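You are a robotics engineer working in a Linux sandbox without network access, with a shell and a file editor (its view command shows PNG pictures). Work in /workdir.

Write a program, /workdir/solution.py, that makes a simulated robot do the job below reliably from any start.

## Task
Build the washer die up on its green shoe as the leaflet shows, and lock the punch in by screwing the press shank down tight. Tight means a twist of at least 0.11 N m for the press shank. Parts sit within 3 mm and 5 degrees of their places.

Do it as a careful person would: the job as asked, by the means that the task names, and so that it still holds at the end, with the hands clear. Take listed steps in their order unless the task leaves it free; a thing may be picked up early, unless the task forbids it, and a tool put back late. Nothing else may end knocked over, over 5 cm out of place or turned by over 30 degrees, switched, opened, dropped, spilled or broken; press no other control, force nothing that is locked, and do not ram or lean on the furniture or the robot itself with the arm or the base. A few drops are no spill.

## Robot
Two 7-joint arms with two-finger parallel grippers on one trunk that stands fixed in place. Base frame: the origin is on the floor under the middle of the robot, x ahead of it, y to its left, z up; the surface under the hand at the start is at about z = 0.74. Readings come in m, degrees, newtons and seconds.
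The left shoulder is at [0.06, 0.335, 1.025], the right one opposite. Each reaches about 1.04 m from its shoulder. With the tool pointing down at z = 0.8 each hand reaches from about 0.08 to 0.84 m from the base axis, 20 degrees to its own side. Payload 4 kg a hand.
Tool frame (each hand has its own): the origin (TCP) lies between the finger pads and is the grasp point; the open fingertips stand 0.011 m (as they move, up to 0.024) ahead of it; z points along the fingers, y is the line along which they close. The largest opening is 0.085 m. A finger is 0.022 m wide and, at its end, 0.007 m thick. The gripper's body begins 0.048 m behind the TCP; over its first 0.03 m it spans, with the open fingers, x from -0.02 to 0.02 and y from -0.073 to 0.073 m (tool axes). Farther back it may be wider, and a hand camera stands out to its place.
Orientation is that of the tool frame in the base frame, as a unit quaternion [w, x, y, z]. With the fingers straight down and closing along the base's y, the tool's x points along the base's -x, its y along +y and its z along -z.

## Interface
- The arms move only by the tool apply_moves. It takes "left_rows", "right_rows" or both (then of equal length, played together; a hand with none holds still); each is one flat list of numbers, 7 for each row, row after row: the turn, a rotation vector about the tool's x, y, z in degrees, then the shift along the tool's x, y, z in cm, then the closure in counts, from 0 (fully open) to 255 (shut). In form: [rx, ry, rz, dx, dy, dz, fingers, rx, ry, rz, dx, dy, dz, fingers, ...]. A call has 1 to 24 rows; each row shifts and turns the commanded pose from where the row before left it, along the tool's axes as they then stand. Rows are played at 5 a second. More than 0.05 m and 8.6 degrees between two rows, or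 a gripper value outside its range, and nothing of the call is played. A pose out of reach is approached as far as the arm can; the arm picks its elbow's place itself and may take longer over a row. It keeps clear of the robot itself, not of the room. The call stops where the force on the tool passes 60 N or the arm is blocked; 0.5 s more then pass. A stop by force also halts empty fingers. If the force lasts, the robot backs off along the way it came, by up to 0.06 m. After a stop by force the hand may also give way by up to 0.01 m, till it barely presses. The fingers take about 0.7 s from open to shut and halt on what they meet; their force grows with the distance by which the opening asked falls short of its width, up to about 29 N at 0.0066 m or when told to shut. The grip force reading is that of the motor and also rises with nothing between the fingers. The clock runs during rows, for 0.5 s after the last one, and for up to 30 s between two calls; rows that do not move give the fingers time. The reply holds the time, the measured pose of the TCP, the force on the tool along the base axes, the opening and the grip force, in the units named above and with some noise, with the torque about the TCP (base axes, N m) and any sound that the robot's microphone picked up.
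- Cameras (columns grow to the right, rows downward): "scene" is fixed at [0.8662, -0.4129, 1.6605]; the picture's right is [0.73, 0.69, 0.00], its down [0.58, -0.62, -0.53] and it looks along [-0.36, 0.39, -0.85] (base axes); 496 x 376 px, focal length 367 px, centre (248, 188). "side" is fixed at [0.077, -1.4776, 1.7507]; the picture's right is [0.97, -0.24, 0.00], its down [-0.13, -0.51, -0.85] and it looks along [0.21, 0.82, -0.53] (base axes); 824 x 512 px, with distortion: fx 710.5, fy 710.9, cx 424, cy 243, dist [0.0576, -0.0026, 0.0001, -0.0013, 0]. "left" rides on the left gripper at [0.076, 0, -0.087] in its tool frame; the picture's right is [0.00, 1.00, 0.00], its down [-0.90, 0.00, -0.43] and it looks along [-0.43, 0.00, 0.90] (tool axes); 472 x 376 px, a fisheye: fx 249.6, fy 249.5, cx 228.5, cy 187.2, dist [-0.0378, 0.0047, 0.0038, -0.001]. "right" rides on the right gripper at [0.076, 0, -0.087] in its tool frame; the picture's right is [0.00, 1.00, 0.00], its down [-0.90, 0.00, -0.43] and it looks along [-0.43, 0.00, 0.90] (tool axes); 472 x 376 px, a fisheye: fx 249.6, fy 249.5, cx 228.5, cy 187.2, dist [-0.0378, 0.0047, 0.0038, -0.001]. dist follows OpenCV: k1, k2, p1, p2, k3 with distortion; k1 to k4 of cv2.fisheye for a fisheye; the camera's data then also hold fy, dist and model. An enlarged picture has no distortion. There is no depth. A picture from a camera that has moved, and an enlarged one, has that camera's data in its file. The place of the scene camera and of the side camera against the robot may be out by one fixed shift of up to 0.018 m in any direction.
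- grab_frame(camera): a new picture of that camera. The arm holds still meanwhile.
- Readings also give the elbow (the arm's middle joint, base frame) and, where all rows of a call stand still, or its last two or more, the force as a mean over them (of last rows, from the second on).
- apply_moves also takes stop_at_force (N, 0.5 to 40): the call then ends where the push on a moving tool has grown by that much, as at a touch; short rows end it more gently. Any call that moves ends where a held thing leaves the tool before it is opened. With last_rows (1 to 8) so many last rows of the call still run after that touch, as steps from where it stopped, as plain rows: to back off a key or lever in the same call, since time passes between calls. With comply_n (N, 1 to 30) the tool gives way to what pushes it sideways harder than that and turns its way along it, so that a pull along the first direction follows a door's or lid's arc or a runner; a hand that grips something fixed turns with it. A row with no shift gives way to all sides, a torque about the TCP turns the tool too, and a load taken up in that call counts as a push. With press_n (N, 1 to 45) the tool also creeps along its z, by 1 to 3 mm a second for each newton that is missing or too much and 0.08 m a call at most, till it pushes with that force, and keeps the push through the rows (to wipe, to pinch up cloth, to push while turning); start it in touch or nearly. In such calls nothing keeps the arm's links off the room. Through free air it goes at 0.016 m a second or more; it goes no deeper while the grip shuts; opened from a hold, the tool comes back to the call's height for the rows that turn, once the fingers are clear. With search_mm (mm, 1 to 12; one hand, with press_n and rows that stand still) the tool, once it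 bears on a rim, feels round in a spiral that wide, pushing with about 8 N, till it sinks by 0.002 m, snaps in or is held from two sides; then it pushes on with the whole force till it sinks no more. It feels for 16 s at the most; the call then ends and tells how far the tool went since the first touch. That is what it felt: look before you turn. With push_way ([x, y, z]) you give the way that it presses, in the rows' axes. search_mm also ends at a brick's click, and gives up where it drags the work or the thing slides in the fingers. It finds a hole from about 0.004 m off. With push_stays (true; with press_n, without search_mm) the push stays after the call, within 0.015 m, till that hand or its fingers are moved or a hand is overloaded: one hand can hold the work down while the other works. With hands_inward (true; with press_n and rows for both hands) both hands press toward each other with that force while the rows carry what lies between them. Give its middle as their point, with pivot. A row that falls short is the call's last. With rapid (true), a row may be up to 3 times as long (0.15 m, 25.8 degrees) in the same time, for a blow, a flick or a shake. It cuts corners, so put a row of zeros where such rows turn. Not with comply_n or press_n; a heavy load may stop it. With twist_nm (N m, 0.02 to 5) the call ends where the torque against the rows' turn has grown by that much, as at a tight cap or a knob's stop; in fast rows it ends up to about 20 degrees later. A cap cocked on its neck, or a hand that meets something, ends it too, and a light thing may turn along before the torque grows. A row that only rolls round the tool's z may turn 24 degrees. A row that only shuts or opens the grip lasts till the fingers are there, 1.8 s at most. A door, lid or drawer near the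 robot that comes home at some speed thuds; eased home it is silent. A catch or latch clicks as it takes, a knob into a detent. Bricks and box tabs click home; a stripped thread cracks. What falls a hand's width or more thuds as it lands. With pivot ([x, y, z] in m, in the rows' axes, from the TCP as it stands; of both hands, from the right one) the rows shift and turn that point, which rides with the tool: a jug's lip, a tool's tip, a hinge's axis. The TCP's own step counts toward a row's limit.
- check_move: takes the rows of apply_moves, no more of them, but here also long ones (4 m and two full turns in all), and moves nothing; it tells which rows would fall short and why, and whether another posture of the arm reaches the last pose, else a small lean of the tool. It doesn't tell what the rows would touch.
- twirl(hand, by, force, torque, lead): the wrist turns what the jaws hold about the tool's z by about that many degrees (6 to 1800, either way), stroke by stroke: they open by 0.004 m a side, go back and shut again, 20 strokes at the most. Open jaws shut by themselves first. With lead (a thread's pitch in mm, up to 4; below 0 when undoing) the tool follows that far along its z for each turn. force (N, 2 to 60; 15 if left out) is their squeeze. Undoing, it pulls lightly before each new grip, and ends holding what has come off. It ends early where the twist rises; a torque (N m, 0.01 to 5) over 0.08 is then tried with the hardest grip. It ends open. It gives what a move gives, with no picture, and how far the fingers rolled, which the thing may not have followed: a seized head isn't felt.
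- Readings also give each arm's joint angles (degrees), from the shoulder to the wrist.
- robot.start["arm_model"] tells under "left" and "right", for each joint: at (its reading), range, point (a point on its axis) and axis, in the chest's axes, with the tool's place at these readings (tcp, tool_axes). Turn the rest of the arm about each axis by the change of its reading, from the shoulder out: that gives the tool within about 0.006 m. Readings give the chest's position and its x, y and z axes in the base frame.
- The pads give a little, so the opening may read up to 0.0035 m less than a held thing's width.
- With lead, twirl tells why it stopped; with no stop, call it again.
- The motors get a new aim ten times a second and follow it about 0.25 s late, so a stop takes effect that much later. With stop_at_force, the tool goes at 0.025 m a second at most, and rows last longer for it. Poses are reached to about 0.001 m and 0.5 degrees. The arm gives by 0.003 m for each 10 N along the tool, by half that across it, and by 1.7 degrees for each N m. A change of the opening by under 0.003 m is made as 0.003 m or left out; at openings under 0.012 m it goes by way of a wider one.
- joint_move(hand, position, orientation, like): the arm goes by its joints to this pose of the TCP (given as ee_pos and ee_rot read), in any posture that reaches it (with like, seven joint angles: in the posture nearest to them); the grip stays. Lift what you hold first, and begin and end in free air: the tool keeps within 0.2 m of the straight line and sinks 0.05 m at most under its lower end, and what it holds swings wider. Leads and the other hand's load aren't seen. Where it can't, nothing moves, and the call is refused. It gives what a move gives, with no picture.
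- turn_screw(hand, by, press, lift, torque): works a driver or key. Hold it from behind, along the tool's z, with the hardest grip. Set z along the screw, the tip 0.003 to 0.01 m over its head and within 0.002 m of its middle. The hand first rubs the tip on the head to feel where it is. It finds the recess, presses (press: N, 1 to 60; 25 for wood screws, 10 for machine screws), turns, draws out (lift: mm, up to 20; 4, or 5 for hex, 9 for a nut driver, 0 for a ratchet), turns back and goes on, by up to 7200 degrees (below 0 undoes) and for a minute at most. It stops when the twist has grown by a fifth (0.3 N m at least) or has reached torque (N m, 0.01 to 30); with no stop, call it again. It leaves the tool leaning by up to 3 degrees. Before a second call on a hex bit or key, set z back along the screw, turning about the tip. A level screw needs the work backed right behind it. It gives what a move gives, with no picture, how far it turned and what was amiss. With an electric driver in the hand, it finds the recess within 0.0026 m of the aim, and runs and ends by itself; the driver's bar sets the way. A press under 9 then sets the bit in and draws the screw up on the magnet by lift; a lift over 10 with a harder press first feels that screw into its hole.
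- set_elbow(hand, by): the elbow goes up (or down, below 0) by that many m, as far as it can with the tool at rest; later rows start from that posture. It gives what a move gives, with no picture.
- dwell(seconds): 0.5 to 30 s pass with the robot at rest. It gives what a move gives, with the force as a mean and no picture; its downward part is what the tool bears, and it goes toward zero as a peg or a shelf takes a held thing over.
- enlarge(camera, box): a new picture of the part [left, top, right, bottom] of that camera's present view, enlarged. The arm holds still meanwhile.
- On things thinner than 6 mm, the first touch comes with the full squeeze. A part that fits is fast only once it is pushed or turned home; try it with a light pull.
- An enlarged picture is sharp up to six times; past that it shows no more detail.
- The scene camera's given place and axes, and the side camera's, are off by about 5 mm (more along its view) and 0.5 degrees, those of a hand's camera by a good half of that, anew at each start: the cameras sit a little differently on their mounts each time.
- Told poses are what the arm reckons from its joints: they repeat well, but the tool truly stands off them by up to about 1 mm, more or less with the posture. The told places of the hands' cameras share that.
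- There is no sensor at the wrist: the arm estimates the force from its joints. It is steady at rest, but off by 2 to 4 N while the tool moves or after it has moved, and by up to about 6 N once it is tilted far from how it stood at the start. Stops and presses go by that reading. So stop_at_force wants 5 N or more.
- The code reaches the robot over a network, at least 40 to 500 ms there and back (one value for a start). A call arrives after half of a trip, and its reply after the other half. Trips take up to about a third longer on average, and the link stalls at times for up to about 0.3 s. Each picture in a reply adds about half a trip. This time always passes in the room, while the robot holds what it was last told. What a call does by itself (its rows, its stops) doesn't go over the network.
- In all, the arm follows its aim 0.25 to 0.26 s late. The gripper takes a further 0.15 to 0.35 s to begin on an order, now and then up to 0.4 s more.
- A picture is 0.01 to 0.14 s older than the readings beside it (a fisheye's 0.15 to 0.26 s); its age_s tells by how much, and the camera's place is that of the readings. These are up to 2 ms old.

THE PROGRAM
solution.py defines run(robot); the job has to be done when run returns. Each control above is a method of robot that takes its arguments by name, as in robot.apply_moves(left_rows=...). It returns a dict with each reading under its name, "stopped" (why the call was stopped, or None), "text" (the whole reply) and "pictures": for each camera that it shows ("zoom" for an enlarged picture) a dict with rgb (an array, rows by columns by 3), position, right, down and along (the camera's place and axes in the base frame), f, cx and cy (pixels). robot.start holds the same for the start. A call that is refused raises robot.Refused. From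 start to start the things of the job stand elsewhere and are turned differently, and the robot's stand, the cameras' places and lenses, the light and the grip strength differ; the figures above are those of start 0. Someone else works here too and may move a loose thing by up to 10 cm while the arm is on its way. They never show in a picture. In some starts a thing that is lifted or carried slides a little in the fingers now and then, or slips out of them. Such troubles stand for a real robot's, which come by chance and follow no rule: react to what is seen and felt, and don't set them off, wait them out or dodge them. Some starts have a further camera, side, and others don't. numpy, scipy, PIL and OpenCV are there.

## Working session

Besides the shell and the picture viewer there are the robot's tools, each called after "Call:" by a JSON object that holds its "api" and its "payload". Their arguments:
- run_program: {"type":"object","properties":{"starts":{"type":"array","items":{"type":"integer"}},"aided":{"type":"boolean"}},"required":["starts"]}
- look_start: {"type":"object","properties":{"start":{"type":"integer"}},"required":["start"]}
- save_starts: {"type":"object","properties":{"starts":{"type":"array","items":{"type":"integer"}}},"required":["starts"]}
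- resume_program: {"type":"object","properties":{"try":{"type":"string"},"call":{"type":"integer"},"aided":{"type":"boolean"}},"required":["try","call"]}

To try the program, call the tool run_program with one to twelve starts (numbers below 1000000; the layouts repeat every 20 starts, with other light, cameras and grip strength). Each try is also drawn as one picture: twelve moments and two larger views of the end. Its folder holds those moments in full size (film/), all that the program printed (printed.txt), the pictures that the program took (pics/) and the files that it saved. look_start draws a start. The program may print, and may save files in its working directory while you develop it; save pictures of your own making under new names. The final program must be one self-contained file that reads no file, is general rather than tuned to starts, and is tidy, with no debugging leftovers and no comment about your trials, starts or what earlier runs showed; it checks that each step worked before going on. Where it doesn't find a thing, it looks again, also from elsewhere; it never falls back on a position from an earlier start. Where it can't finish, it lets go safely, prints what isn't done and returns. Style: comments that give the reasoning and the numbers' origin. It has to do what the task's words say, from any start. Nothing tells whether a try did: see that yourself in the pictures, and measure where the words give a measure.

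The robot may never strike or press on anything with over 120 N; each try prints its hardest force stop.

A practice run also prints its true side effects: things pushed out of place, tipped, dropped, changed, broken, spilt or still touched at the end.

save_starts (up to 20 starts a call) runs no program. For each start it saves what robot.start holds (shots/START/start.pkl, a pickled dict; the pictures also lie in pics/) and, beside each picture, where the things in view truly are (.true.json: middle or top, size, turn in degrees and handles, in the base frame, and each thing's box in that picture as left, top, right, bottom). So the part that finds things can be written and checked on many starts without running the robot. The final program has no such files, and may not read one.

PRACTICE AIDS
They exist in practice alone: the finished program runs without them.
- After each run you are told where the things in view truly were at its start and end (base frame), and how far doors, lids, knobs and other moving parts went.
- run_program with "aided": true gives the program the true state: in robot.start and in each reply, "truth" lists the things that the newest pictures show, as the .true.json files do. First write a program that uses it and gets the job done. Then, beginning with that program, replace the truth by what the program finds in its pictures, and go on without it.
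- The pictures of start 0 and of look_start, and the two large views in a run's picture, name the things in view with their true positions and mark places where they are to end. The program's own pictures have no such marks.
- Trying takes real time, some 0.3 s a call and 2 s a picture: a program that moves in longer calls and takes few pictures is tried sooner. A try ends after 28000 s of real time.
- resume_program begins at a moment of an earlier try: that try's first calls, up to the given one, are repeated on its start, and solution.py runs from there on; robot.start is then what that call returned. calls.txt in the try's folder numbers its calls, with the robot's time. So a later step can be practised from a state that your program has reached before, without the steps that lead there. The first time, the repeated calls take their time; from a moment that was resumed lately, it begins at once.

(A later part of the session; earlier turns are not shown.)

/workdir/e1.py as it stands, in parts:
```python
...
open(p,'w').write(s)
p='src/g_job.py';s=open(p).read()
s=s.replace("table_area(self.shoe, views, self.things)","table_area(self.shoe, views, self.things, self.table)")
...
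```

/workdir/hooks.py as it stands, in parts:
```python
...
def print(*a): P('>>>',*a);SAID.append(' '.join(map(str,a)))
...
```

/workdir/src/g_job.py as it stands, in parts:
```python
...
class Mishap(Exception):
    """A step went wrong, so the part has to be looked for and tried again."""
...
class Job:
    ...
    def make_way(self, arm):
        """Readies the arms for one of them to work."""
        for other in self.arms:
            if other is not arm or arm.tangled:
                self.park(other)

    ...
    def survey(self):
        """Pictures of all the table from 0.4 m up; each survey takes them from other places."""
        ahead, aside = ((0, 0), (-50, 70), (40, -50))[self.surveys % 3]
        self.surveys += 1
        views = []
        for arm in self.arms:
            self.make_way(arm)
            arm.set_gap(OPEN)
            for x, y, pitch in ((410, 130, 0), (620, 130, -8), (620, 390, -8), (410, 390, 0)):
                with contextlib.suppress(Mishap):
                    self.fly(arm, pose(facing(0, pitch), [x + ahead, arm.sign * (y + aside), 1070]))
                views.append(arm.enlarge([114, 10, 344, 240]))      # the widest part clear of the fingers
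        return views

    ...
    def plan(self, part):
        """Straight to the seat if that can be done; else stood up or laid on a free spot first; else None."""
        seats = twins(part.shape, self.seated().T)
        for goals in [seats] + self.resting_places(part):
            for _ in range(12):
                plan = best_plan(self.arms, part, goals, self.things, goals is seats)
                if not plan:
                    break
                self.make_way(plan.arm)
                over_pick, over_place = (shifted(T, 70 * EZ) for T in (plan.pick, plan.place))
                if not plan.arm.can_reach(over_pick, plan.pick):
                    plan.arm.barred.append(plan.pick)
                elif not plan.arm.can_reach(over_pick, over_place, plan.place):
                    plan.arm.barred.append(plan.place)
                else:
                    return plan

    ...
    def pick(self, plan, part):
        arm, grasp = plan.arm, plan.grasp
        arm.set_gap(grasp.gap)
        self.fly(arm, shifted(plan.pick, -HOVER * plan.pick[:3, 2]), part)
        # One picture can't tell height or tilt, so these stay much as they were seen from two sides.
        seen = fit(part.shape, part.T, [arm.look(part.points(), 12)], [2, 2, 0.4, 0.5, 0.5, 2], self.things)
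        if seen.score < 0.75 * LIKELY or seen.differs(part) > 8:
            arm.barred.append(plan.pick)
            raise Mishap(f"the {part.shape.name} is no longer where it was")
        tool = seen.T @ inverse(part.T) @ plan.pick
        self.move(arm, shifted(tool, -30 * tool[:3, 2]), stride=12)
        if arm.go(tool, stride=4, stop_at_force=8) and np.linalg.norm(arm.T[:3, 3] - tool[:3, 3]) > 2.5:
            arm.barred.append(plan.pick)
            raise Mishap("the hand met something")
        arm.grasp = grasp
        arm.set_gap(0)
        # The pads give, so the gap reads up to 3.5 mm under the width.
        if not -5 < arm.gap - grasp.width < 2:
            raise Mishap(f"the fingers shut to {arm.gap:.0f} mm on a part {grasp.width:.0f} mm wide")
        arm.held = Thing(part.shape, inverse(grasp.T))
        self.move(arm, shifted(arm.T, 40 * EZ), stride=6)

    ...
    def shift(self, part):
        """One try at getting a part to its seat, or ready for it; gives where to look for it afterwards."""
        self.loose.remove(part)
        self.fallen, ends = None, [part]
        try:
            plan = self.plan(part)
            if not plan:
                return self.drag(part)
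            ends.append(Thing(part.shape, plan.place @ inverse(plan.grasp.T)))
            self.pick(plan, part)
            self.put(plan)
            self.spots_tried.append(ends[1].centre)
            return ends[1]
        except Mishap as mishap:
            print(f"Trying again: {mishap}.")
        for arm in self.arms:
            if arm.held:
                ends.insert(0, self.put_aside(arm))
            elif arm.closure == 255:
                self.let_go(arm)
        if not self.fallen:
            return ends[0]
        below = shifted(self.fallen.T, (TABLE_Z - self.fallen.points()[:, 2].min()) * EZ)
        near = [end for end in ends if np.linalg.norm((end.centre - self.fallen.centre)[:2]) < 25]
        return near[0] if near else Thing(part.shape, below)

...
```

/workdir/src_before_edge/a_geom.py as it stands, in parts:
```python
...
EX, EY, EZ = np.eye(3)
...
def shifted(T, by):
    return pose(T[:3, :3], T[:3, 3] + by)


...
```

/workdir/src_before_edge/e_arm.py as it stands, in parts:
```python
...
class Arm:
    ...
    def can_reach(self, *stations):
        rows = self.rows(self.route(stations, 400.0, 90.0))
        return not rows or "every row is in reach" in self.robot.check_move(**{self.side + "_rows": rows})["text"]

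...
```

Call:
{"api": "run_program", "payload": {"starts": [69,75,77,79], "aided": true}}

```text
start 69: the program ran to its end; ended at 1333 s after 647 calls; force stops 0; side effects: die plate on the floor; picture: runs/035_start69/film.png
truly, at the start (base frame, m): guide pillar middle [0.514, 0.315, 0.801], turned -83.0 degrees; die spring middle [0.619, 0.015, 0.756], turned 155.0 degrees; guide pillar middle [0.525, 0.228, 0.801], turned -83.0 degrees; die spring middle [0.384, -0.044, 0.756], turned -80.0 degrees; die ring middle [0.45, 0.178, 0.75], turned -179.0 degrees; stripper plate middle [0.314, -0.195, 0.768], turned -91.0 degrees; punch plate middle [0.386, -0.195, 0.774], turned -91.0 degrees; piercing punch middle [0.598, -0.154, 0.774], turned 175.0 degrees; press shank middle [0.631, -0.27, 0.758], turned -46.0 degrees; pillar holder middle [0.454, 0.263, 0.76], turned -83.0 degrees; plate holder middle [0.386, -0.195, 0.762], turned -91.0 degrees; washer die leaflet middle [0.773, 0.141, 0.873], turned -94.0 degrees
truly, at the end (base frame, m): guide pillar middle [0.475, 0.046, 0.796], turned -78.0 degrees; die spring middle [0.476, 0.045, 0.803], turned 123.0 degrees; guide pillar middle [0.475, -0.046, 0.796], turned 144.0 degrees; die spring middle [0.475, -0.045, 0.803], turned -25.0 degrees; die ring middle [0.475, 0.0, 0.767], turned -77.0 degrees; stripper plate middle [0.475, 0.001, 0.782], turned -90.0 degrees; punch plate middle [0.235, -0.283, 0.011], turned -120.0 degrees; piercing punch middle [0.598, -0.154, 0.774], turned 175.0 degrees; press shank middle [0.631, -0.27, 0.758], turned -46.0 degrees; pillar holder middle [0.454, 0.263, 0.76], turned -83.0 degrees; plate holder middle [0.385, -0.197, 0.762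], turned -90.0 degrees
DROP e ring | slip. | DROP pillar | slip. | DROP pillar | slip. | DROP  plate | slip. | drag stripper plate | DROP  plate | slip. | Stopped, as the punch plate can't be found. Parts not fitted: punch plate, piercing punch, press shank. The press shank is not known to be tight. | END t=1333 cpu=392

start 75: the program ran to its end; ended at 2489 s after 1002 calls; force stops 0; side effects: none; picture: runs/035_start75/film.png
truly, at the start (base frame, m): guide pillar middle [0.556, 0.252, 0.801], turned -95.0 degrees; die spring middle [0.65, 0.243, 0.756], turned -34.0 degrees; guide pillar middle [0.548, 0.164, 0.801], turned -95.0 degrees; die spring middle [0.644, -0.086, 0.756], turned -153.0 degrees; die ring middle [0.6, 0.064, 0.75], turned -28.0 degrees; stripper plate middle [0.404, -0.226, 0.768], turned -112.0 degrees; punch plate middle [0.471, -0.253, 0.774], turned -112.0 degrees; piercing punch middle [0.75, -0.235, 0.774], turned -1.0 degrees; press shank middle [0.646, -0.401, 0.758], turned 154.0 degrees; pillar holder middle [0.486, 0.214, 0.76], turned -95.0 degrees; plate holder middle [0.471, -0.253, 0.762], turned -112.0 degrees; washer die leaflet middle [0.857, 0.178, 0.873], turned -72.0 degrees
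truly, at the end (base frame, m): guide pillar middle [0.525, -0.004, 0.796], turned -157.0 degrees; die spring middle [0.525, -0.003, 0.803], turned -92.0 degrees; guide pillar middle [0.525, -0.096, 0.796], turned 170.0 degrees; die spring middle [0.525, -0.096, 0.803], turned 7.0 degrees; die ring middle [0.525, -0.05, 0.767], turned -78.0 degrees; stripper plate middle [0.525, -0.05, 0.782], turned -89.0 degrees; punch plate middle [0.525, -0.05, 0.83], turned 90.0 degrees; piercing punch middle [0.525, -0.05, 0.818], turned -48.0 degrees; press shank middle [0.525, -0.05, 0.856], turned 49.0 degrees; plate holder middle [0.47, -0.253, 0.762], turned -112.0 degrees; pillar holder middle [0.485, 0.2, 0.76], turned -98.0 degrees
DROP pillar | slip. | DROP  plate | slip. | slip. | DROP spring | slip. | DROP spring | slip. | slip. | DROP  plate | slip. | the punch plate won't go in. | drag punch plate | DROP  punch | slip. | DROP  shank | slip. | DONE. | END t=2488 cpu=460

start 77: the program ran to its end; ended at 2230 s after 933 calls; force stops 0; side effects: none; picture: runs/035_start77/film.png
truly, at the start (base frame, m): guide pillar middle [0.656, 0.389, 0.801], turned -97.0 degrees; die spring middle [0.705, 0.117, 0.756], turned -137.0 degrees; guide pillar middle [0.646, 0.301, 0.801], turned -97.0 degrees; die spring middle [0.555, -0.021, 0.756], turned -93.0 degrees; die ring middle [0.515, 0.441, 0.756], turned -139.0 degrees; stripper plate middle [0.447, -0.159, 0.768], turned -80.0 degrees; punch plate middle [0.518, -0.146, 0.774], turned -80.0 degrees; piercing punch middle [0.797, -0.034, 0.774], turned -31.0 degrees; press shank middle [0.735, -0.157, 0.758], turned 7.0 degrees; pillar holder middle [0.586, 0.353, 0.76], turned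 -97.0 degrees; plate holder middle [0.518, -0.146, 0.762], turned -80.0 degrees; washer die leaflet middle [0.924, 0.268, 0.873], turned -100.0 degrees
truly, at the end (base frame, m): guide pillar middle [0.575, 0.146, 0.796], turned 9.0 degrees; die spring middle [0.575, 0.055, 0.803], turned 26.0 degrees; guide pillar middle [0.575, 0.054, 0.796], turned 112.0 degrees; die spring middle [0.496, -0.254, 0.755], turned -128.0 degrees; die ring middle [0.575, 0.1, 0.767], turned 55.0 degrees; stripper plate middle [0.575, 0.1, 0.782], turned -90.0 degrees; punch plate middle [0.518, -0.146, 0.774], turned -80.0 degrees; piercing punch middle [0.797, -0.034, 0.774], turned -31.0 degrees; press shank middle [0.735, -0.157, 0.758], turned 7.0 degrees; pillar holder middle [0.586, 0.355, 0.76], turned -98.0 degrees
DROP pillar | slip. | drag guide pillar | DROP pillar | slip. | DROP  plate | slip. | the fingers shut to 0 mm on a part 29 mm wide. | DROP spring | slip. | DROP spring | slip. | the arm fell short. | the arm fell short. | the arm fell short. | the arm fell short. | the arm fell short. | the arm fell short. | the arm fell short. | the arm fell short. | the arm fell short. | the arm fell short. | the arm fell short. | the arm fell short. | the arm fell short. | the arm fell short. | Stopped, as the die spring could not be fitted. Parts not fitted: die spring, punch plate, piercing punch, press shank. The press shank is not known to be tight. | END t=2230 cpu=649

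start 79: the program ran to its end; ended at 1832 s after 829 calls; force stops 0; side effects: none; picture: runs/035_start79/film.png
truly, at the start (base frame, m): guide pillar middle [0.6, 0.175, 0.801], turned -99.0 degrees; die spring middle [0.351, 0.005, 0.756], turned -25.0 degrees; guide pillar middle [0.586, 0.088, 0.801], turned -99.0 degrees; die spring middle [0.636, -0.066, 0.756], turned -46.0 degrees; die ring middle [0.681, 0.131, 0.75], turned 53.0 degrees; stripper plate middle [0.438, -0.337, 0.768], turned -83.0 degrees; punch plate middle [0.51, -0.329, 0.774], turned -83.0 degrees; piercing punch middle [0.549, -0.211, 0.774], turned 8.0 degrees; press shank middle [0.648, -0.376, 0.758], turned -148.0 degrees; pillar holder middle [0.528, 0.142, 0.76], turned -99.0 degrees; plate holder middle [0.51, -0.329, 0.762], turned -83.0 degrees; washer die leaflet middle [0.859, 0.236, 0.873], turned -95.0 degrees
truly, at the end (base frame, m): guide pillar middle [0.524, -0.004, 0.796], turned 100.0 degrees; die spring middle [0.524, -0.005, 0.803], turned 2.0 degrees; guide pillar middle [0.525, -0.096, 0.796], turned 35.0 degrees; die spring middle [0.526, -0.096, 0.803], turned 4.0 degrees; die ring middle [0.525, -0.05, 0.767], turned 48.0 degrees; stripper plate middle [0.525, -0.05, 0.782], turned -89.0 degrees; punch plate middle [0.525, -0.051, 0.83], turned -89.0 degrees; piercing punch middle [0.525, -0.051, 0.818], turned 68.0 degrees; press shank middle [0.525, -0.051, 0.856], turned -58.0 degrees; plate holder middle [0.51, -0.329, 0.762], turned -83.0 degrees
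DROP pillar | slip. | DROP pillar | slip. | DROP  plate | slip. | drag stripper plate | DROP  plate | slip. | slip. | the piercing punch is no longer where it was. | DROP  punch | slip. | DROP  shank | slip. | DONE. | END t=1832 cpu=480
```

```bash
cd /workdir && grep -n -A28 "FORCED DROP die spring" runs/035_start77/log.txt | tail -45 | cut -c1-220; echo; grep -n -B6 -A8 "FORCED DROP punch plate" runs/035_start69/log.txt | cut -c1-220
```

```text
122:[1657.7] FORCED DROP die spring [534.3  14.  840. ]
123-[1660.5] >>> Trying again: the part slipped out of the fingers.
124-[1669.1]   close(2) die spring at [499.7 -26.9 754.5] tilt 91.4 score 0.60 err [ 0.7 -0.9 -0.5] true tilt 90 from [534.1  13.6 756.1] 6s
125-[1685.6]   close(4) die spring at [499.8 -26.8 754.5] tilt 91.2 score 0.50 err [ 0.8 -0.8 -0.5] true tilt 90 from [499.7 -26.9 754.5] 14s
126-[1685.6] PLAN die spring left final=False pitch 60 w 29.4 cost 3.2 pick [491.2 -34.1 773.9] lean 30 [562.  60.  36.] place [ 512.4 -292.7  767.4] lean 60 [ 662.   63. -121.] 1s
127-[1708.3]   hover d [ 0.8  0.9 -0.3] die spring at [500.6 -26.  754.4] tilt 90.6 score 0.74 err [ 1.6  0.  -0.6] true tilt 90
128-[1716.9]   picked gap 29.6 joints [ 46.  52. -18.  81.  50.  64.  38.]
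129:[1723.4] FORCED DROP die spring [ 531.4 -292.3  776.1]
130-[1726.2] >>> Trying again: the part slipped out of the fingers.
131-[1743.8]   close(2) die spring at [ 504.7 -268.1  754.9] tilt 93.0 score 0.20 err [  8.7 -14.1  -0.1] true tilt 90 from [ 531.7 -292.7  756. ] 5s
132-[1760.3]   close(4) die spring at [ 494.7 -254.7  753.7] tilt 90.3 score 0.41 err [-1.3 -0.7 -1.3] true tilt 90 from [ 504.7 -268.1  754.9] 17s
133-[1786.4] PLAN die spring left final=True pitch 0 w 29.4 cost 0.0 pick [706.1 116.7 775.7] lean 0 [ 685.   72. -105.] place [575.7  53.3 822.4] lean 0 [596.  60.  77.] 0s
134-[1799.0]   hover d [-0.7 -0.6 -0.2] die spring at [705.3 116.1 756.1] tilt 179.8 score 0.77 err [ 0.3 -0.9  0.1] true tilt 0
135-[1807.4]   picked gap 29.6 joints [  13.   65.  -17.   42.   16.   75. -101.]
136-[1817.3]   inhand d [-1.4 -0.2  0.7] ang [-0.2  1.3 -0. ] die spring at [576.6  54.  886.8] tilt 1.2 score 0.70 err [ 1.6 -0.  -1.2] true tilt 0
137-[1831.6]   let go: foot [576.7  54.3 785.7] F [0.6 1.  2.6] joints [  5.  61. -54.  72.  50.  71.  60.]
138-[1843.2]   close(2) die spring at [575.4  54.  803.5] tilt 0.7 score 0.65 err [ 0.4 -1.   0.5] true tilt 0 from [575.7  53.3 803. ] 2s
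139-[1848.6] PLAN die spring right final=True pitch -30 w 29.4 cost 2.2 pick [ 512.7 -268.6  763.5] lean 60 [ 677.  106. -146.] place [566.4 147.8 825.8] lean 30 [635.  60. -84.] 0s
140-[1853.8]    SHORT right goal [ 557.3 -302.7  796.3] at [ 544.2 -323.7  889. ] tw 7.6 15 [-18.  71. -24.  37.  -6. 118. 142.] {}
141-[1853.8]   picked gap 45.2 joints [-18.  71. -24.  37.  -6. 118. 142.]
142-[1853.8] >>> Trying again: the arm fell short.
143-[1869.0]   close(2) die spring at [ 495.3 -254.   754.5] tilt 89.7 score 0.66 err [-0.7  0.  -0.5] true tilt 90 from [ 494.7 -254.7  753.7] 2s
144-[1869.0] PLAN die spring right final=True pitch -30 w 29.4 cost 2.2 pick [ 513.2 -268.1  764.1] lean 60 [ 677.  106. -145.] place [566.4 147.8 825.8] lean 30 [635.  60. -84.] 0s
145-[1881.2]    SHORT right goal [ 557.6 -303.   796.3] at [ 549.9 -296.3  898. ] tw 23.5 39 [-20.  74. -36.  36.  -2. 117. 112.] {}
146-[1881.2]   picked gap 45.2 joints [-20.  74. -36.  36.  -2. 117. 112.]
147-[1881.2] >>> Trying again: the arm fell short.
148-[1895.9]   close(2) die spring at [ 495.2 -254.1  755.1] tilt 89.7 score 0.59 err [-0.8 -0.1  0.1] true tilt 90 from [ 495.3 -254.   754.5] 2s
149-[1895.9] PLAN die spring right final=True pitch -30 w 29.4 cost 0.6 pick [ 511.1 -266.6  763.2] lean 60 [ 675.  105. -145.] place [567.9 147.4 823.2] lean 30 [635.  60. -84.] 0s
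150-[1908.0]    SHORT right goal [ 555.3 -301.6  795.4] at [ 546.9 -294.2  897.3] tw 23.8 39 [-20.  74. -36.  37.  -2. 118. 111.] {}
151-[1908.0]   picked gap 45.2 joints [-20.  74. -36.  37.  -2. 118. 111.]
152-[1908.0] >>> Trying again: the arm fell short.
153-[1922.7]   close(2) die spring at [ 495.2 -253.9  754.5] tilt 89.6 score 0.58 err [-0.8  0.1 -0.5] true tilt 90 from [ 495.2 -254.1  755.1] 3s
154-[1922.7] PLAN die spring right final=True pitch -30 w 29.4 cost 2.2 pick [ 513.1 -268.1  764.1] lean 60 [ 677.  106. -145.] place [566.4 147.8 825.8] lean 30 [635.  60. -84.] 0s
155-[1935.1]    SHORT right goal [ 557.5 -303.1  796.2] at [ 550.4 -295.5  898.2] tw 24.4 39 [-21.  75. -45.  36.   4. 117. 107.] {}
156-[1935.1]   picked gap 45.2 joints [-21.  75. -45.  36.   4. 117. 107.]
157-[1935.1] >>> Trying again: the arm fell short.

96-[1009.9]   inhand d [-1.3  0.1  2. ] ang [0.2 0.4 0. ] die spring at [475.2  46.6 885.6] tilt 0.3 score 0.65 err [ 0.2  0.6 -0.4] true tilt 0
97-[1023.6]   let go: foot [475.4  45.5 786.2] F [-0.8  0.6  3.6] joints [ 17.  45. -30.  91.  27.  52.  56.]
98-[1035.1]   close(2) die spring at [475.1  45.1 802.8] tilt 0.5 score 0.61 err [ 0.1  0.1 -0.2] true tilt 0 from [475.4  45.8 803. ] 2s
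99-[1035.1] PLAN punch plate left final=True pitch 0 w 43.8 cost 0.0 pick [ 385.5 -196.1  783.2] lean 0 [627.  60.  24.] place [475.5  -0.2 839.7] lean 0 [550.  56.  36.] 0s
100-[1043.1]   hover d [0.4 1.  0.3] punch plate at [ 385.8 -195.1  773.8] tilt 0.4 score 0.59 err [-0.2 -0.1 -0.2] true tilt 0
101-[1051.2]   picked gap 43.9 joints [ 48.  55. -24.  64.  22.  64.  20.]
102:[1053.9] FORCED DROP punch plate [459.9 -32.2 874.6]
103-[1056.8] >>> Trying again: the part slipped out of the fingers.
104-[1065.1]   close(2) punch plate at [443.   -0.9 824.8] tilt 119.9 score 0.04 err [208.  282.1 813.8] true tilt 0 from [459.7 -32.2 751.3] 18s
105-[1065.1] SURVEY
106-[1121.8]  overview punch plate: 0s
107-[1121.8]  overview punch plate: False 0s
108-[1121.8]  overview punch plate: True 6s
109-[1121.8]  overview punch plate: False 0s
110-[1121.8] SURVEY
```

```bash
cd /workdir && cat src/e_arm.py src/f_plan.py
```

```text
# ---------------------------------------------------------------- the arms

DOWN = np.diag([-1.0, 1.0, -1.0])       # fingers down, hand camera on the robot's side
UPPER_ARM, FOREARM, HAND = 420.8, 314.4, 309.5      # from arm_model: shoulder, elbow, wrist, TCP
OPEN = 85.0
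# Either arm at its resting place, elbow up and outward, with each joint well inside its range.
EASY_JOINTS = [-50, 20, -45, 86, 15, 80, 140]

# Boxes round the hand in the tool's axes, measured in pictures: palm, barrel, plug, camera, its module, wrist.
PALM = (-20, 20, -73, 73, -95, -48)
HAND_BODY = Shape("hand", step=20, boxes=[PALM, (-38, 38, -43, 43, -260, -95), (-54, -31, -15, 15, -120, -82),
                                          (37, 97, -14, 14, -125, -83), (33, 76, -46, 46, -167, -137),
                                          (-48, 48, -55, 55, -360, -260)])


def fingertip(gap):
    """How far the fingertips stand ahead of the TCP: the fingers swing on links of 57 mm."""
    return 24.2 - 57.15 + np.sqrt(57.15 ** 2 - (gap / 2 - 5.2) ** 2)


@functools.lru_cache(None)
def fingers(gap):
    """Both fingers (pad, back, knuckle, outer link) at a gap, and the palm."""
    g, t = gap / 2, fingertip(gap)
    one = [(-11, 11, g, g + 7.5, t - 38, t), (-9, 9, g + 7, g + 13, t - 38, t - 6),
           (-19.5, 19.5, g, g + 20, t - 52, t - 37), (-14, 14, g + 14, g + 32, t - 60, t - 38)]
    return Shape("fingers", step=20, boxes=one + [(*b[:2], -b[3], -b[2], *b[4:]) for b in one] + [PALM])


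def facing(yaw=0.0, pitch=0.0):
    """Fingers down, then pitched about the closing line (above 0 raises the camera), then yawed."""
    return turn(EZ, yaw) @ DOWN @ turn(EY, pitch)


def yaw_and_lean(R):
    """Splits a tool's orientation into a yaw with the fingers down, and a lean (a rotation vector) after that."""
    lean = swing(-EZ, R[:, 2])
    return yaw_of(lean.T @ R @ DOWN), Rotation.from_matrix(lean).as_rotvec()


def glide(A, B, yaw, n):
    """n + 1 poses from A to B, yawing by so much. The lean changes evenly, so the wrist goes nearly straight."""
    (start, lean_a), (_, lean_b) = yaw_and_lean(A[:3, :3]), yaw_and_lean(B[:3, :3])
    return np.array([pose(Rotation.from_rotvec(lean_a + t * (lean_b - lean_a)).as_matrix() @ facing(start + t * yaw),
                          A[:3, 3] + t * (B[:3, 3] - A[:3, 3])) for t in np.linspace(0, 1, n + 1)])


def twist_between(A, B):
    return np.degrees(Rotation.from_matrix(A[:3, :3].T @ B[:3, :3]).magnitude())


def ramp(value, easy, limit):
    """A cost that is nil up to easy, grows to 4 at limit and is infinite past it."""
    t = np.maximum((value - easy) / (limit - easy), 0)
    return np.where(t > 1, np.inf, 4 * t ** 2)


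class Arm:
    """One arm with its gripper and its camera. Both arms share one dict of readings."""

    def __init__(self, robot, side, readings):
        self.robot, self.side, self.readings = robot, side, readings
        self.sign = 1 if side == "left" else -1
        self.shoulder = 1000 * np.add(readings["chest position"], readings["arm_model"][side]["point"][1])
        self.home = pose(facing(45 * self.sign), [450, 470 * self.sign, 1060])
        self.closure = 0
        self.mount = np.zeros(6)    # how the camera sits off its told place
        self.offset = np.zeros(3)   # how the hand stands off its told place, as seen at the shoe
        self.lens = readings["pictures"][side]
        self.camera = inverse(self.T) @ View(self.lens, self.mount, self.offset).told
        self.held = None        # the part in the fingers, with its pose in the tool's frame
        self.grasp = None       # how it was taken
        self.barred = []        # poses that proved to be out of reach or blocked

    def call(self, control, **arguments):
        reply = getattr(self.robot, control)(**arguments)
        self.readings.update(reply)
        return reply

    @property
    def T(self):
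        w, x, y, z = self.readings[self.side + "_ee_rot"]
        position = 1000 * np.array(self.readings[self.side + "_ee_pos"]) + self.offset
        return pose(Rotation.from_quat([x, y, z, w]).as_matrix(), position)

    @property
    def gap(self):
        return 1000 * self.readings[self.side + "_finger_gap"]

    @property
    def joints(self):
        return np.array(self.readings[self.side + "_joint angles"])

    @property
    def tangled(self):
        """Whether the arm has strayed from its usual posture: elbow up or outward, wrist bent downward."""
        _, shoulder, swivel, _, forearm, bend, _ = self.joints
        return shoulder < 0 or not -90 < swivel < 35 or abs(forearm) > 90 or bend < 15

    def posture(self, T):
        """For a pose or a stack of them, roughly: the wrist's distance from the shoulder, its bend and its roll."""
        wrist = T[..., :3, 3] - HAND * T[..., :3, 2] - self.shoulder
        far = np.linalg.norm(wrist, axis=-1, keepdims=True)
        along, way = (far ** 2 + UPPER_ARM ** 2 - FOREARM ** 2) / (2 * far), wrist / far
        up = unit(EZ + [0, 0.4 * self.sign, 0])     # the arm holds its elbow up and a little outward
        out = np.sqrt(np.maximum(UPPER_ARM ** 2 - along ** 2, 0))
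        elbow = along * way + out * unit(up - (way @ up)[..., None] * way)
        forearm = np.einsum("...i,...ij->...j", unit(wrist - elbow), T[..., :3, :3])
        return far[..., 0], angle(forearm, EZ), np.degrees(np.arctan2(-forearm[..., 1], forearm[..., 0]))

    def strain(self, T):
        """How awkward each of a stack of poses is; infinite where the arm is unlikely to get there.

        The arm is 735 mm to the wrist, which bends by 117 and rolls by 175 degrees, and flips when straight.
        """
        far, bend, roll = self.posture(T)
        cost = ramp(far, 640, 724) + ramp(far, 340, 260) + ramp(bend, 60, 25) + ramp(bend, 95, 114)
        cost += ramp(np.abs(roll), 110, 168) + ramp(angle(T[:, :3, 2], -EZ), 0, 82)
        for bar in self.barred:
            close = np.linalg.norm(T[:, :3, 3] - bar[:3, 3], axis=1) < 12
            cost[close & (np.linalg.norm(T[:, :3, :3] - bar[:3, :3], axis=(1, 2)) < 0.4)] = np.inf
        return cost

    def route(self, stations, stride=40.0, sweep=8.0):
        """Poses from the present one through the stations, at most stride mm and sweep degrees apart.

        The hand yaws the long way round where the short one would pass the wrist's end stop.
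        """
        poses, roll = [self.T], self.sign * self.joints[6]
        for B in stations:
            A = poses[-1]
            yaw = (yaw_and_lean(B[:3, :3])[0] - yaw_and_lean(A[:3, :3])[0] + 180) % 360 - 180
            rolls = np.unwrap(np.r_[roll, self.posture(glide(A, B, yaw, 8))[2]], period=360)
            roll = rolls[-1]
            if abs(roll) > 185 and abs(roll - rolls[1]) > 5:
                yaw, roll = yaw + 360 * np.sign(roll), roll - 360 * np.sign(roll)
            coarse = glide(A, B, yaw, 8)
            degrees = 8 * max(map(twist_between, coarse, coarse[1:]))
            n = np.ceil(max(np.linalg.norm(B[:3, 3] - A[:3, 3]) / stride, degrees / sweep) - 0.01)
            poses += list(glide(A, B, yaw, int(n))[1:])
        return poses

    def rows(self, poses):
        steps = [inverse(A) @ B for A, B in zip(poses, poses[1:])]
        return [float(x) for S in steps
                for x in (*Rotation.from_matrix(S[:3, :3]).as_rotvec(degrees=True), *S[:3, 3] / 10, self.closure)]

    def play(self, poses, **options):
        """Moves through poses (the first is the present one); gives the reason if that was cut short."""
        for k in range(0, len(poses) - 1, 24):
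            leg = poses[k:k + 25]
            reply = self.call("apply_moves", **{self.side + "_rows": self.rows(leg)}, **options)
            # A push that ends lets the arm spring back by some mm, and small errors of angle add up over the way.
            slack = 8 + 0.015 * np.linalg.norm((leg[-1] - poses[0])[:3, 3])
            short = np.linalg.norm((leg[-1] - self.T)[:3, 3]) > slack or twist_between(leg[-1], self.T) > 4
            if reply["stopped"] or short:
                return reply["stopped"] or "the arm fell short"

    def go(self, *stations, stride=40.0, **options):
        return self.play(self.route(stations, stride), **options)

    def can_reach(self, *stations):
        rows = self.rows(self.route(stations, 400.0, 90.0))
        return not rows or "every row is in reach" in self.robot.check_move(**{self.side + "_rows": rows})["text"]

    def set_gap(self, gap):
        # Measured: the gap falls by 0.334 mm a count.
        self.closure = int(np.clip(round((OPEN - gap) / 0.334), 0, 255))
        self.play([self.T] * 2)

    def enlarge(self, box):
        # The picture is up to 0.26 s older than its pose, and the arm creeps on for about as long.
        self.call("dwell", seconds=0.6)
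        picture = self.robot.enlarge(camera=self.side, box=[int(x) for x in box])["pictures"]["zoom"]
        return View(picture, self.mount, self.offset, [Thing(fingers(round(self.gap)), self.T)])

    def look(self, points, margin):
        """An enlarged picture of the part of the camera's view that holds the points, and margin mm more."""
        v = apply(inverse(self.T @ self.camera), points)
        theta = np.arccos(unit(v)[:, 2])
        f, centre = self.lens["f"], [self.lens["cx"], self.lens["cy"]]
        pixels = unit(v[:, :2]) * (f * theta * (1 + self.lens["dist"][0] * theta ** 2))[:, None] + centre
        size = np.array(self.lens["rgb"].shape[1::-1])
        # A box under 100 pixels shows hardly more detail; one over 240 is too wide for a flat picture.
        half = np.clip(np.ptp(pixels, axis=0).max() / 2 + margin * f / np.linalg.norm(v, axis=1).mean(), 50, 120)
        middle = np.clip((pixels.min(0) + pixels.max(0)) / 2, half, size - half)
        return self.enlarge(np.r_[middle - half, middle + half])
# ---------------------------------------------------------------- planning

HOVER = 65.0        # a part is approached from this far back along the fingers, after a last look
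# Over the table. An empty hand passes above a pillar in its holder (112 mm), wherever that may be by now.
EMPTY_HEIGHT, LOADED_HEIGHT = 125.0, 30.0

Grasp = collections.namedtuple("Grasp", "T width gap pitch cost fits")     # T: the tool in the part's frame
Plan = collections.namedtuple("Plan", "arm grasp pick place final")    # pick, place: the tool's poses


@functools.lru_cache(None)
def hand_points(*gaps):
    """The hand's surface with the fingers at these gaps; a fourth column adds 5 mm to all but the fingers."""
    points = np.vstack([fingers(gap).skin(8) for gap in gaps])
    points = np.vstack([points[points[:, 2] > PALM[5]], HAND_BODY.skin(13)])
    return np.c_[points, 5.0 * (points[:, 2] <= PALM[5])]


def clearances(cloud, poses, things, enough):
    """How near a cloud of points, at any of the poses, comes to each thing (no more than enough is told)."""
    points = np.vstack([apply(T, cloud[:, :3]) for T in poses])
    extra = np.tile(cloud[:, 3], len(poses))
    rooms = []
    for thing in things:
        corners = apply(thing.T, thing.shape.skin(999))
        near = np.flatnonzero(points[:, 2] < corners[:, 2].max() + enough + 5)
        for k in (0, 1):
            along = points[near, k]
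            near = near[(along > corners[:, k].min() - enough - 5) & (along < corners[:, k].max() + enough + 5)]
        rooms.append((thing.distance(points[near]) - extra[near]).min(initial=enough))
    return np.array(rooms + [enough])


def height(cloud, poses):
    """How far the cloud's lowest point stands over the table, for a pose or a stack of them."""
    return (poses[..., 2, :3] @ cloud[:, :3].T - cloud[:, 3]).min(-1) + poses[..., 2, 3] - TABLE_Z


def inset(table, points):
    """How far points lie inside the table's edges (x0, x1, y0, y1)."""
    return np.minimum(points[..., :2] - table[::2], table[1::2] - points[..., :2]).min(-1)


@functools.lru_cache(None)
def grasps(shape):
    """Ways to pinch a part, best first. Pitch 0 is across its width and straight from its top."""
    pinches = [(over, width, facing(0, pitch), pitch, 0)
               for over, width in GRIPS[shape] for pitch in range(-180, 180, 10)]
    if shape in LYING and shape.height < OPEN - 10:      # end to end, for one that lies close along something
        pinches += [(shape.height / 2, shape.height, turn(EX, 90) @ turn(EY, 90), 90, 4)]
    found, (first_over, first_width) = [], GRIPS[shape][0]
    for (over, width, R, pitch, cost), depth, aside in itertools.product(pinches, (10, 7, 4), (0, -5, 5)):
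        # The pinched point lies depth mm up the pads and aside mm off their middle.
        T = pose(R, over * EZ - R @ [aside, 0, fingertip(width) - depth])
        if shape.distance(apply(T, hand_points(width)[:, :3])).min() > -0.5:
            # A part goes into its seat only under a fairly upright hand; a round one also has to be held squarely.
            square = shape not in LYING or (over, aside) == (first_over, 0)
            fits = width == first_width and abs(pitch) <= 30 and square
            cost += ((10 - depth) / 4) ** 2 + abs(aside) / 5
            # The fingers come up to the part 8 mm wide of it a side, or 3.5 mm where there is no room for that.
            found += [Grasp(T, width, min(width + slack, OPEN), pitch, cost + extra, fits)
                      for slack, extra in ((16, 0), (7, 3))]
    return sorted(found, key=lambda grasp: grasp.cost)


def twins(shape, T, either_way_up=False):
    """The poses in which a part fills the same room as at T."""
    R = T[:3, :3]
    if shape in LYING:
        R = R @ turn(EZ, np.degrees(np.arctan2(R[2, 1], R[2, 0])))      # so that y is level in the first
    poses = [pose(R @ turn(EZ, spin), T[:3, 3]) for spin in np.arange(0, 360, 7.5 if shape in LYING else 180)]
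    if either_way_up and shape in REVERSIBLE:
        poses += [P @ pose(turn(EY, 180), shape.height * EZ) for P in poses]
    return np.array(poses)


def easiest(arm, grasp, poses, things, bound):
    """The cheapest of the tool poses for taking or leaving a part, with its cost; None if none is under bound.

    The hand has to get there along its fingers and also from 100 mm above.
    """
    cloud = hand_points(grasp.width, grasp.gap)
    costs = np.maximum(arm.strain(poses), arm.strain(pose(p=100 * EZ) @ poses))
    likely = np.flatnonzero(costs < bound)
    costs[likely] += ramp(height(cloud, poses[likely]), 10, 1.5)
    best = None
    for k in np.argsort(costs):
        if not costs[k] < bound:
            break
        T = poses[k]
        way = [T, shifted(T, -25 * T[:3, 2]), shifted(T, -HOVER * T[:3, 2]), shifted(T, 50 * EZ)]
        cost = costs[k] + ramp(clearances(cloud, way, things, 10), 10, 1.2).sum()
        if cost < bound:
            bound, best = cost, (T, cost)
    return best


def best_plan(arms, part, goals, things, final):
    """The cheapest way for one of the arms to take a part to one of the poses goals, or None."""
    starts, bound, best = twins(part.shape, part.T, True), 30, None
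    for arm, grasp in itertools.product(arms, grasps(part.shape)):
        if final and not grasp.fits:
            continue
        cost = grasp.cost + final * abs(grasp.pitch) / 3
        floor = arm.strain(goals @ grasp.T).min()
        pick = cost + floor < bound and easiest(arm, grasp, starts @ grasp.T, things, bound - cost - floor)
        place = pick and easiest(arm, grasp, goals @ grasp.T, things, bound - cost - pick[1])
        if place:
            bound, best = cost + pick[1] + place[1], Plan(arm, grasp, pick[0], place[0], final)
    return best


def on_edge(part):
    return part.shape not in LYING and abs(part.T[2, 1]) > 0.8


def best_drag(arms, part, things, table, tried):
    """How to draw a lying part into the open under the shut fingertips: arm, tool pose and shift; or None.

    A plate on its long edge is pushed over instead. The ways tried before are shunned.
    """
    skin, is_round = apply(part.T, part.shape.skin(6)), part.shape in LYING
    length = unit(part.T[:3, 2 * is_round] * [1, 1, 0])
    pulls, stuck = [], max(part.overlap(things), 0) + 1
    # A round part would roll out from under the fingertips, so it only goes lengthwise.
    bearings = (0, 180) if is_round else (90, 270) if on_edge(part) else range(0, 360, 30)
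    for by, far in itertools.product(bearings, [45] if on_edge(part) else (20, 45, 80, 120)):
        way = turn(EZ, by) @ length * far
        # A part falls once its middle passes the table's edge; 40 mm allow for its slewing and for a misjudged edge.
        margin = inset(table, part.centre + way)
        if margin < min(40, inset(table, part.centre)):
            continue
        if all(Thing(part.shape, shifted(part.T, t * way)).overlap(things) < stuck for t in np.linspace(0.1, 1, 10)):
            middle = (skin[np.linalg.norm(skin - part.centre, axis=1) < 25] + way) * [1, 1, 0] + (TABLE_Z + 5) * EZ
            room = min(thing.distance(middle).min() for thing in things)
            repeats = sum(angle(way, old) < 50 for old in tried)
            pulls.append((far / 40 + 2 * ramp(max(room, 0), 50, 0) + ramp(max(margin, 0), 120, 0) + 4 * repeats, way))
    bound, best = 30, None
    pulls = sorted(pulls, key=lambda pull: pull[0])[:8]
    for (cost, way), arm, along, aside in itertools.product(pulls, arms, (0, 0.5), (0, -7, 7)):
        # Pressed ahead of its middle, the part trails straight. The fingertips are 22 mm wide.
        spot = part.centre + along * part.shape.radius * length * (length @ unit(way))
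        spot[2] = skin[np.linalg.norm((skin - spot)[:, :2], axis=1) < 12, 2].max() + fingertip(0)
        spot -= on_edge(part) * (28 * unit(way) + 4 * EZ)
        poses = np.array([pose(facing(yaw), spot + aside * np.cross(length, EZ)) for yaw in range(0, 360, 10)])
        costs = cost + along + abs(aside) / 2 + np.maximum(arm.strain(poses), arm.strain(pose(p=way) @ poses))
        costs[np.abs(poses[:, :3, 0] @ length) * abs(aside) > 2] = np.inf
        for k in np.argsort(costs):
            if not costs[k] < bound:
                break
            path = [shifted(poses[k], t * way + up * EZ) for t in np.linspace(0, 1, 7) for up in (0, 50)]
            total = costs[k] + ramp(clearances(hand_points(0), path, things, 10), 10, 1.2).sum()
            if total < bound:
                bound, best = total, (arm, poses[k], way)
    return best


def viewpoint(arm, thing, things, earlier, turned=False):
    """A tool pose from which the camera sees a thing clearly, at an angle to the views earlier.

    With turned, the hand also stands at another yaw than in those. None if there is no such pose.
    """
    # The thing is to show above the picture's middle, where the fingers are not in the way.
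    rays = [turn(EY, across) @ turn(EX, up) @ EZ * far
            for across in (-20, 0, 20) for up in (8, 24) for far in np.array([200, 260, 320]) + thing.shape.radius / 2]
    sights = apply(arm.camera, rays)
    turns = [facing(yaw, pitch) for yaw in range(0, 360, 20) for pitch in (-40, -20, 0, 15)]
    poses = np.array([pose(R, thing.centre - R @ sight) for R in turns for sight in sights])
    eyes = (poses @ arm.camera)[:, :3, 3]
    costs = arm.strain(poses) + np.linalg.norm(eyes - thing.centre, axis=1) / 60
    costs += np.linalg.norm(poses[:, :3, 3] - arm.T[:3, 3], axis=1) / 600 + angle(poses[:, :3, 0], arm.T[:3, 0]) / 120
    costs += ramp(poses[:, 2, 3] - TABLE_Z, EMPTY_HEIGHT + 30, EMPTY_HEIGHT + 20)
    # A round part's tilt shows only from two sides of its axis, best a quarter turn apart.
    sides = np.cross(unit(eyes - thing.centre), thing.axis)
    costs += (thing.shape in LYING) * ramp(np.linalg.norm(sides, axis=1), 0.6, 0.15).clip(0, 9)
    for view in earlier:
        sight = unit(view.T[:3, 3] - thing.centre)
        costs += ramp(angle(eyes - thing.centre, sight), 50, 10)
        costs += (thing.shape in LYING) * ramp(np.abs(sides @ sight), 0.3, 0.02).clip(0, 9) / len(earlier)
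        costs += turned * ramp(angle(poses[:, :3, 1], view.T[:3, 0]), 75, 0).clip(0, 9)
    bound, best = 30, None
    for k in np.argsort(costs)[:150]:
        if not costs[k] < bound:
            break
        points = apply(thing.T, thing.shape.outline(apply(inverse(thing.T), eyes[k]))[0][::4])
        hidden = np.any([other.hides(eyes[k], points, -0.7) for other in things], 0).mean()
        cost = costs[k] + 8 * hidden
        if cost < bound and clearances(hand_points(OPEN), [poses[k]], things, 20).min() >= 20:
            bound, best = cost, poses[k]
    return best
```

```bash
cd /workdir && grep -n -B16 -A10 "won't go in" runs/035_start75/log.txt | cut -c1-200; cat > e2.py <<'E'
p='src/g_job.py';s=open(p).read()
def rep(a,b):
    global s
    assert s.count(a)==1,a
    s=s.replace(a,b)
rep('''        self.make_way(arm)
        if not arm.can_reach(shifted(tool, 50 * EZ), tool, shifted(tool, way)):
            arm.barred.append(tool)
''','''        arm.barred.append(tool)     # if this fails, the next try is to be another
        self.make_way(arm)
        if not arm.can_reach(shifted(tool, 50 * EZ), tool, shifted(tool, way)):
''')
rep('''            arm.barred.append(plan.pick)
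            raise Mishap(f"the {part.shape.name} is no longer''','''            raise Mishap(f"the {part.shape.name} is no longer''')
rep('''            arm.barred.append(plan.pick)
            raise Mishap("the hand met''','''            raise Mishap("the hand met''')
rep('''        self.fallen, ends = None, [part]
''','''        self.fallen, plan, ends = None, None, [part]
''')
rep('''            print(f"Trying again: {mishap}.")
        for arm in self.arms:
''','''            print(f"Trying again: {mishap}.")
        if plan and not self.fallen:        # a slip comes by chance; anything else might well happen again
            plan.arm.barred.append(plan.place if plan.arm.held else plan.pick)
        for arm in self.arms:
''')
open(p,'w').write(s)
E
python3 e2.py; awk 'length>120 {print FILENAME": "FNR}' src/*.py; grep -n "" runs/035_start77/calls.txt | awk 'NR>1' | awk -F'[ :]+' '{print}' | sed -n 1,3p; grep -n "184[0-9]\.\|185[0-9]\." runs/035_start77/calls.txt | head
```

```text
129-[1408.5]     apply_moves left [598.  451.1 812.2] F [-1.1  0.1 -1.9] [-62.  77. -51.  71.  -7.  65. 112.] stopped in row 7 (left hand): the force on the tool changed by as much as was asked; the c
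130-[1408.5]   let go: foot [599.1 448.7 805.5] F [-1.1  0.1 -1.9] joints [-62.  77. -51.  71.  -7.  65. 112.]
131-[1422.3]   close(2) punch plate at [601.8 437.8 806.1] tilt 90.0 score 0.60 err [-0.2  0.8  0.1] true tilt 90 from [601.1 438.5 806. ] 4s
132-[1422.3] PLAN punch plate left final=True pitch -20 w 43.8 cost 0.0 pick [603.4 432.1 810.1] lean 70 [ 659.  109. -144.] place [525.1 -45.5 836. ] lean 20 [ 551.   41. -124.] 0s
133-[1439.4]   hover d [-0.1 -0.5  0.2] punch plate at [601.6 437.3 806.3] tilt 90.3 score 0.60 err [-0.4  0.3  0.3] true tilt 90
134-[1449.4]   picked gap 44.2 joints [  29.   75.   33.   57.   29.   89. -125.]
135-[1458.0]   inhand d [ 4.8 -0.1  7.9] ang [ 0.1 -1.   0.1] punch plate at [523.7 -47.2 874.9] tilt 1.3 score 0.16 err [ -0.3 -25.2  20.9] true tilt 168
136-[1465.2]     apply_moves left [525.4 -48.4 871.5] F [ 0.5 -4.4 -1.8] [  27.   42.   -5.   83.  -20.   46. -108.] stopped in row 7 (left hand): the force on the tool changed by as much as was asked
137-[1482.5]     apply_moves left [516.2 -47.6 865.9] F [-1.8 -5.6  2.8] [  29.   41.   -4.   85.  -20.   45. -109.] the left tool went since the first touch: [-0.0091, 0.0007, -0.0056]
138-[1482.5]    SHORT left goal [524.7 -48.4 872.4] at [515.5 -47.6 866.8] tw 1.3 4 [  29.   41.   -4.   85.  -20.   45. -109.] {'press_n': 10, 'search_mm': 5, 'push_way': [0.35188536064097975, -0.003
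139-[1486.1]   inhand d [ 3.7 -0.4  8.5] ang [ 0.2 -1.2  0.3] punch plate at [518.7 -45.9 870.9] tilt 0.4 score 0.18 err [ -0.3 -25.9  18.9] true tilt 171
140-[1493.0]     apply_moves left [524.8 -47.1 871.6] F [-1.4 -0.3 -0.7] [  27.   42.   -4.   84.  -21.   46. -106.] stopped in row 6 (left hand): the force on the tool changed by as much as was asked
141-[1508.8]     apply_moves left [514.  -45.8 864.3] F [ 1.5 -0.4 -3.8] [  28.   41.   -4.   86.  -22.   45. -105.] the left tool went since the first touch: [-0.0106, 0.0015, -0.0073] stopped in row
142-[1512.4]   inhand d [ 3.5  0.  12.7] ang [ 0.  -1.4  0.2] punch plate at [514.2 -51.7 871.7] tilt 2.0 score 0.27 err [ -0.8 -28.7  11.7] true tilt 178
143-[1519.8]     apply_moves left [525.3 -47.9 879. ] F [-0.5  1.  -0.3] [  30.   41.   -1.   81.  -20.   49. -109.] stopped in row 8 (left hand): the force on the tool changed by as much as was asked
144-[1535.3]     apply_moves left [518.9 -49.5 872. ] F [ 0.1  0.1 -2.1] [  32.   41.    0.   84.  -21.   47. -112.] the left tool went since the first touch: [-0.0072, -0.0008, -0.0069] stopped in ro
145:[1538.0] >>> Trying again: the punch plate won't go in.
146-[1540.4]     apply_moves left [516.9  16.  903.2] F [-0.1  1.1 -0.4] [ 14.  36. -12.  90. -23.  48. -74.] stopped in row 6 (left hand): the held thing left the tool; the commanded pose is now the 
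147-[1556.6]   close(2) punch plate at [480.4  44.2 903.6] tilt 43.4 score 0.15 err [ 25.4  29.2 141.6] true tilt 90 from [516.5   9.1 759.8] 19s
148-[1556.6] SURVEY
149-[1619.8]  overview punch plate: 1s
150-[1619.8]  overview punch plate: False 1s
151-[1619.8]  overview punch plate: True [458.  16. 759.] 0.61 [441. -19. 804.] 0.16 8s
152-[1641.6]   close(2) punch plate at [454.8  15.  761.6] tilt 89.8 score 0.66 err [-0.2  0.  -0.4] true tilt 90 from [457.7  15.6 759.4] 5s
153-[1641.6] PLAN none punch plate at [454.8  15.  761.6] tilt 89.8 score 0.66 err [-0.2  0.  -0.4] true tilt 90
154-[1641.6] DRAG ('right', array([481.4,   6.1, 803.5]), array([-42.7,  14.3,   0. ])) 0s
155-[1680.0]   close(2) punch plate at [427.1  24.5 751.5] tilt 0.5 score 0.56 err [0.1 0.5 0.5] true tilt 0 from [412.2  29.4 761.6] 4s
2:2 11.1 s apply_moves
3:3 13.1 s apply_moves
4:4 16.7 s apply_moves
733:733 1841.8 s apply_moves
734:734 1843.2 s dwell
735:735 1843.5 s enlarge
736:736 1848.6 s apply_moves
737:737 1849.1 s check_move
738:738 1849.3 s check_move
739:739 1850.9 s apply_moves
740:740 1853.8 s apply_moves
741:741 1854.1 s check_move
742:742 1857.6 s apply_moves
```

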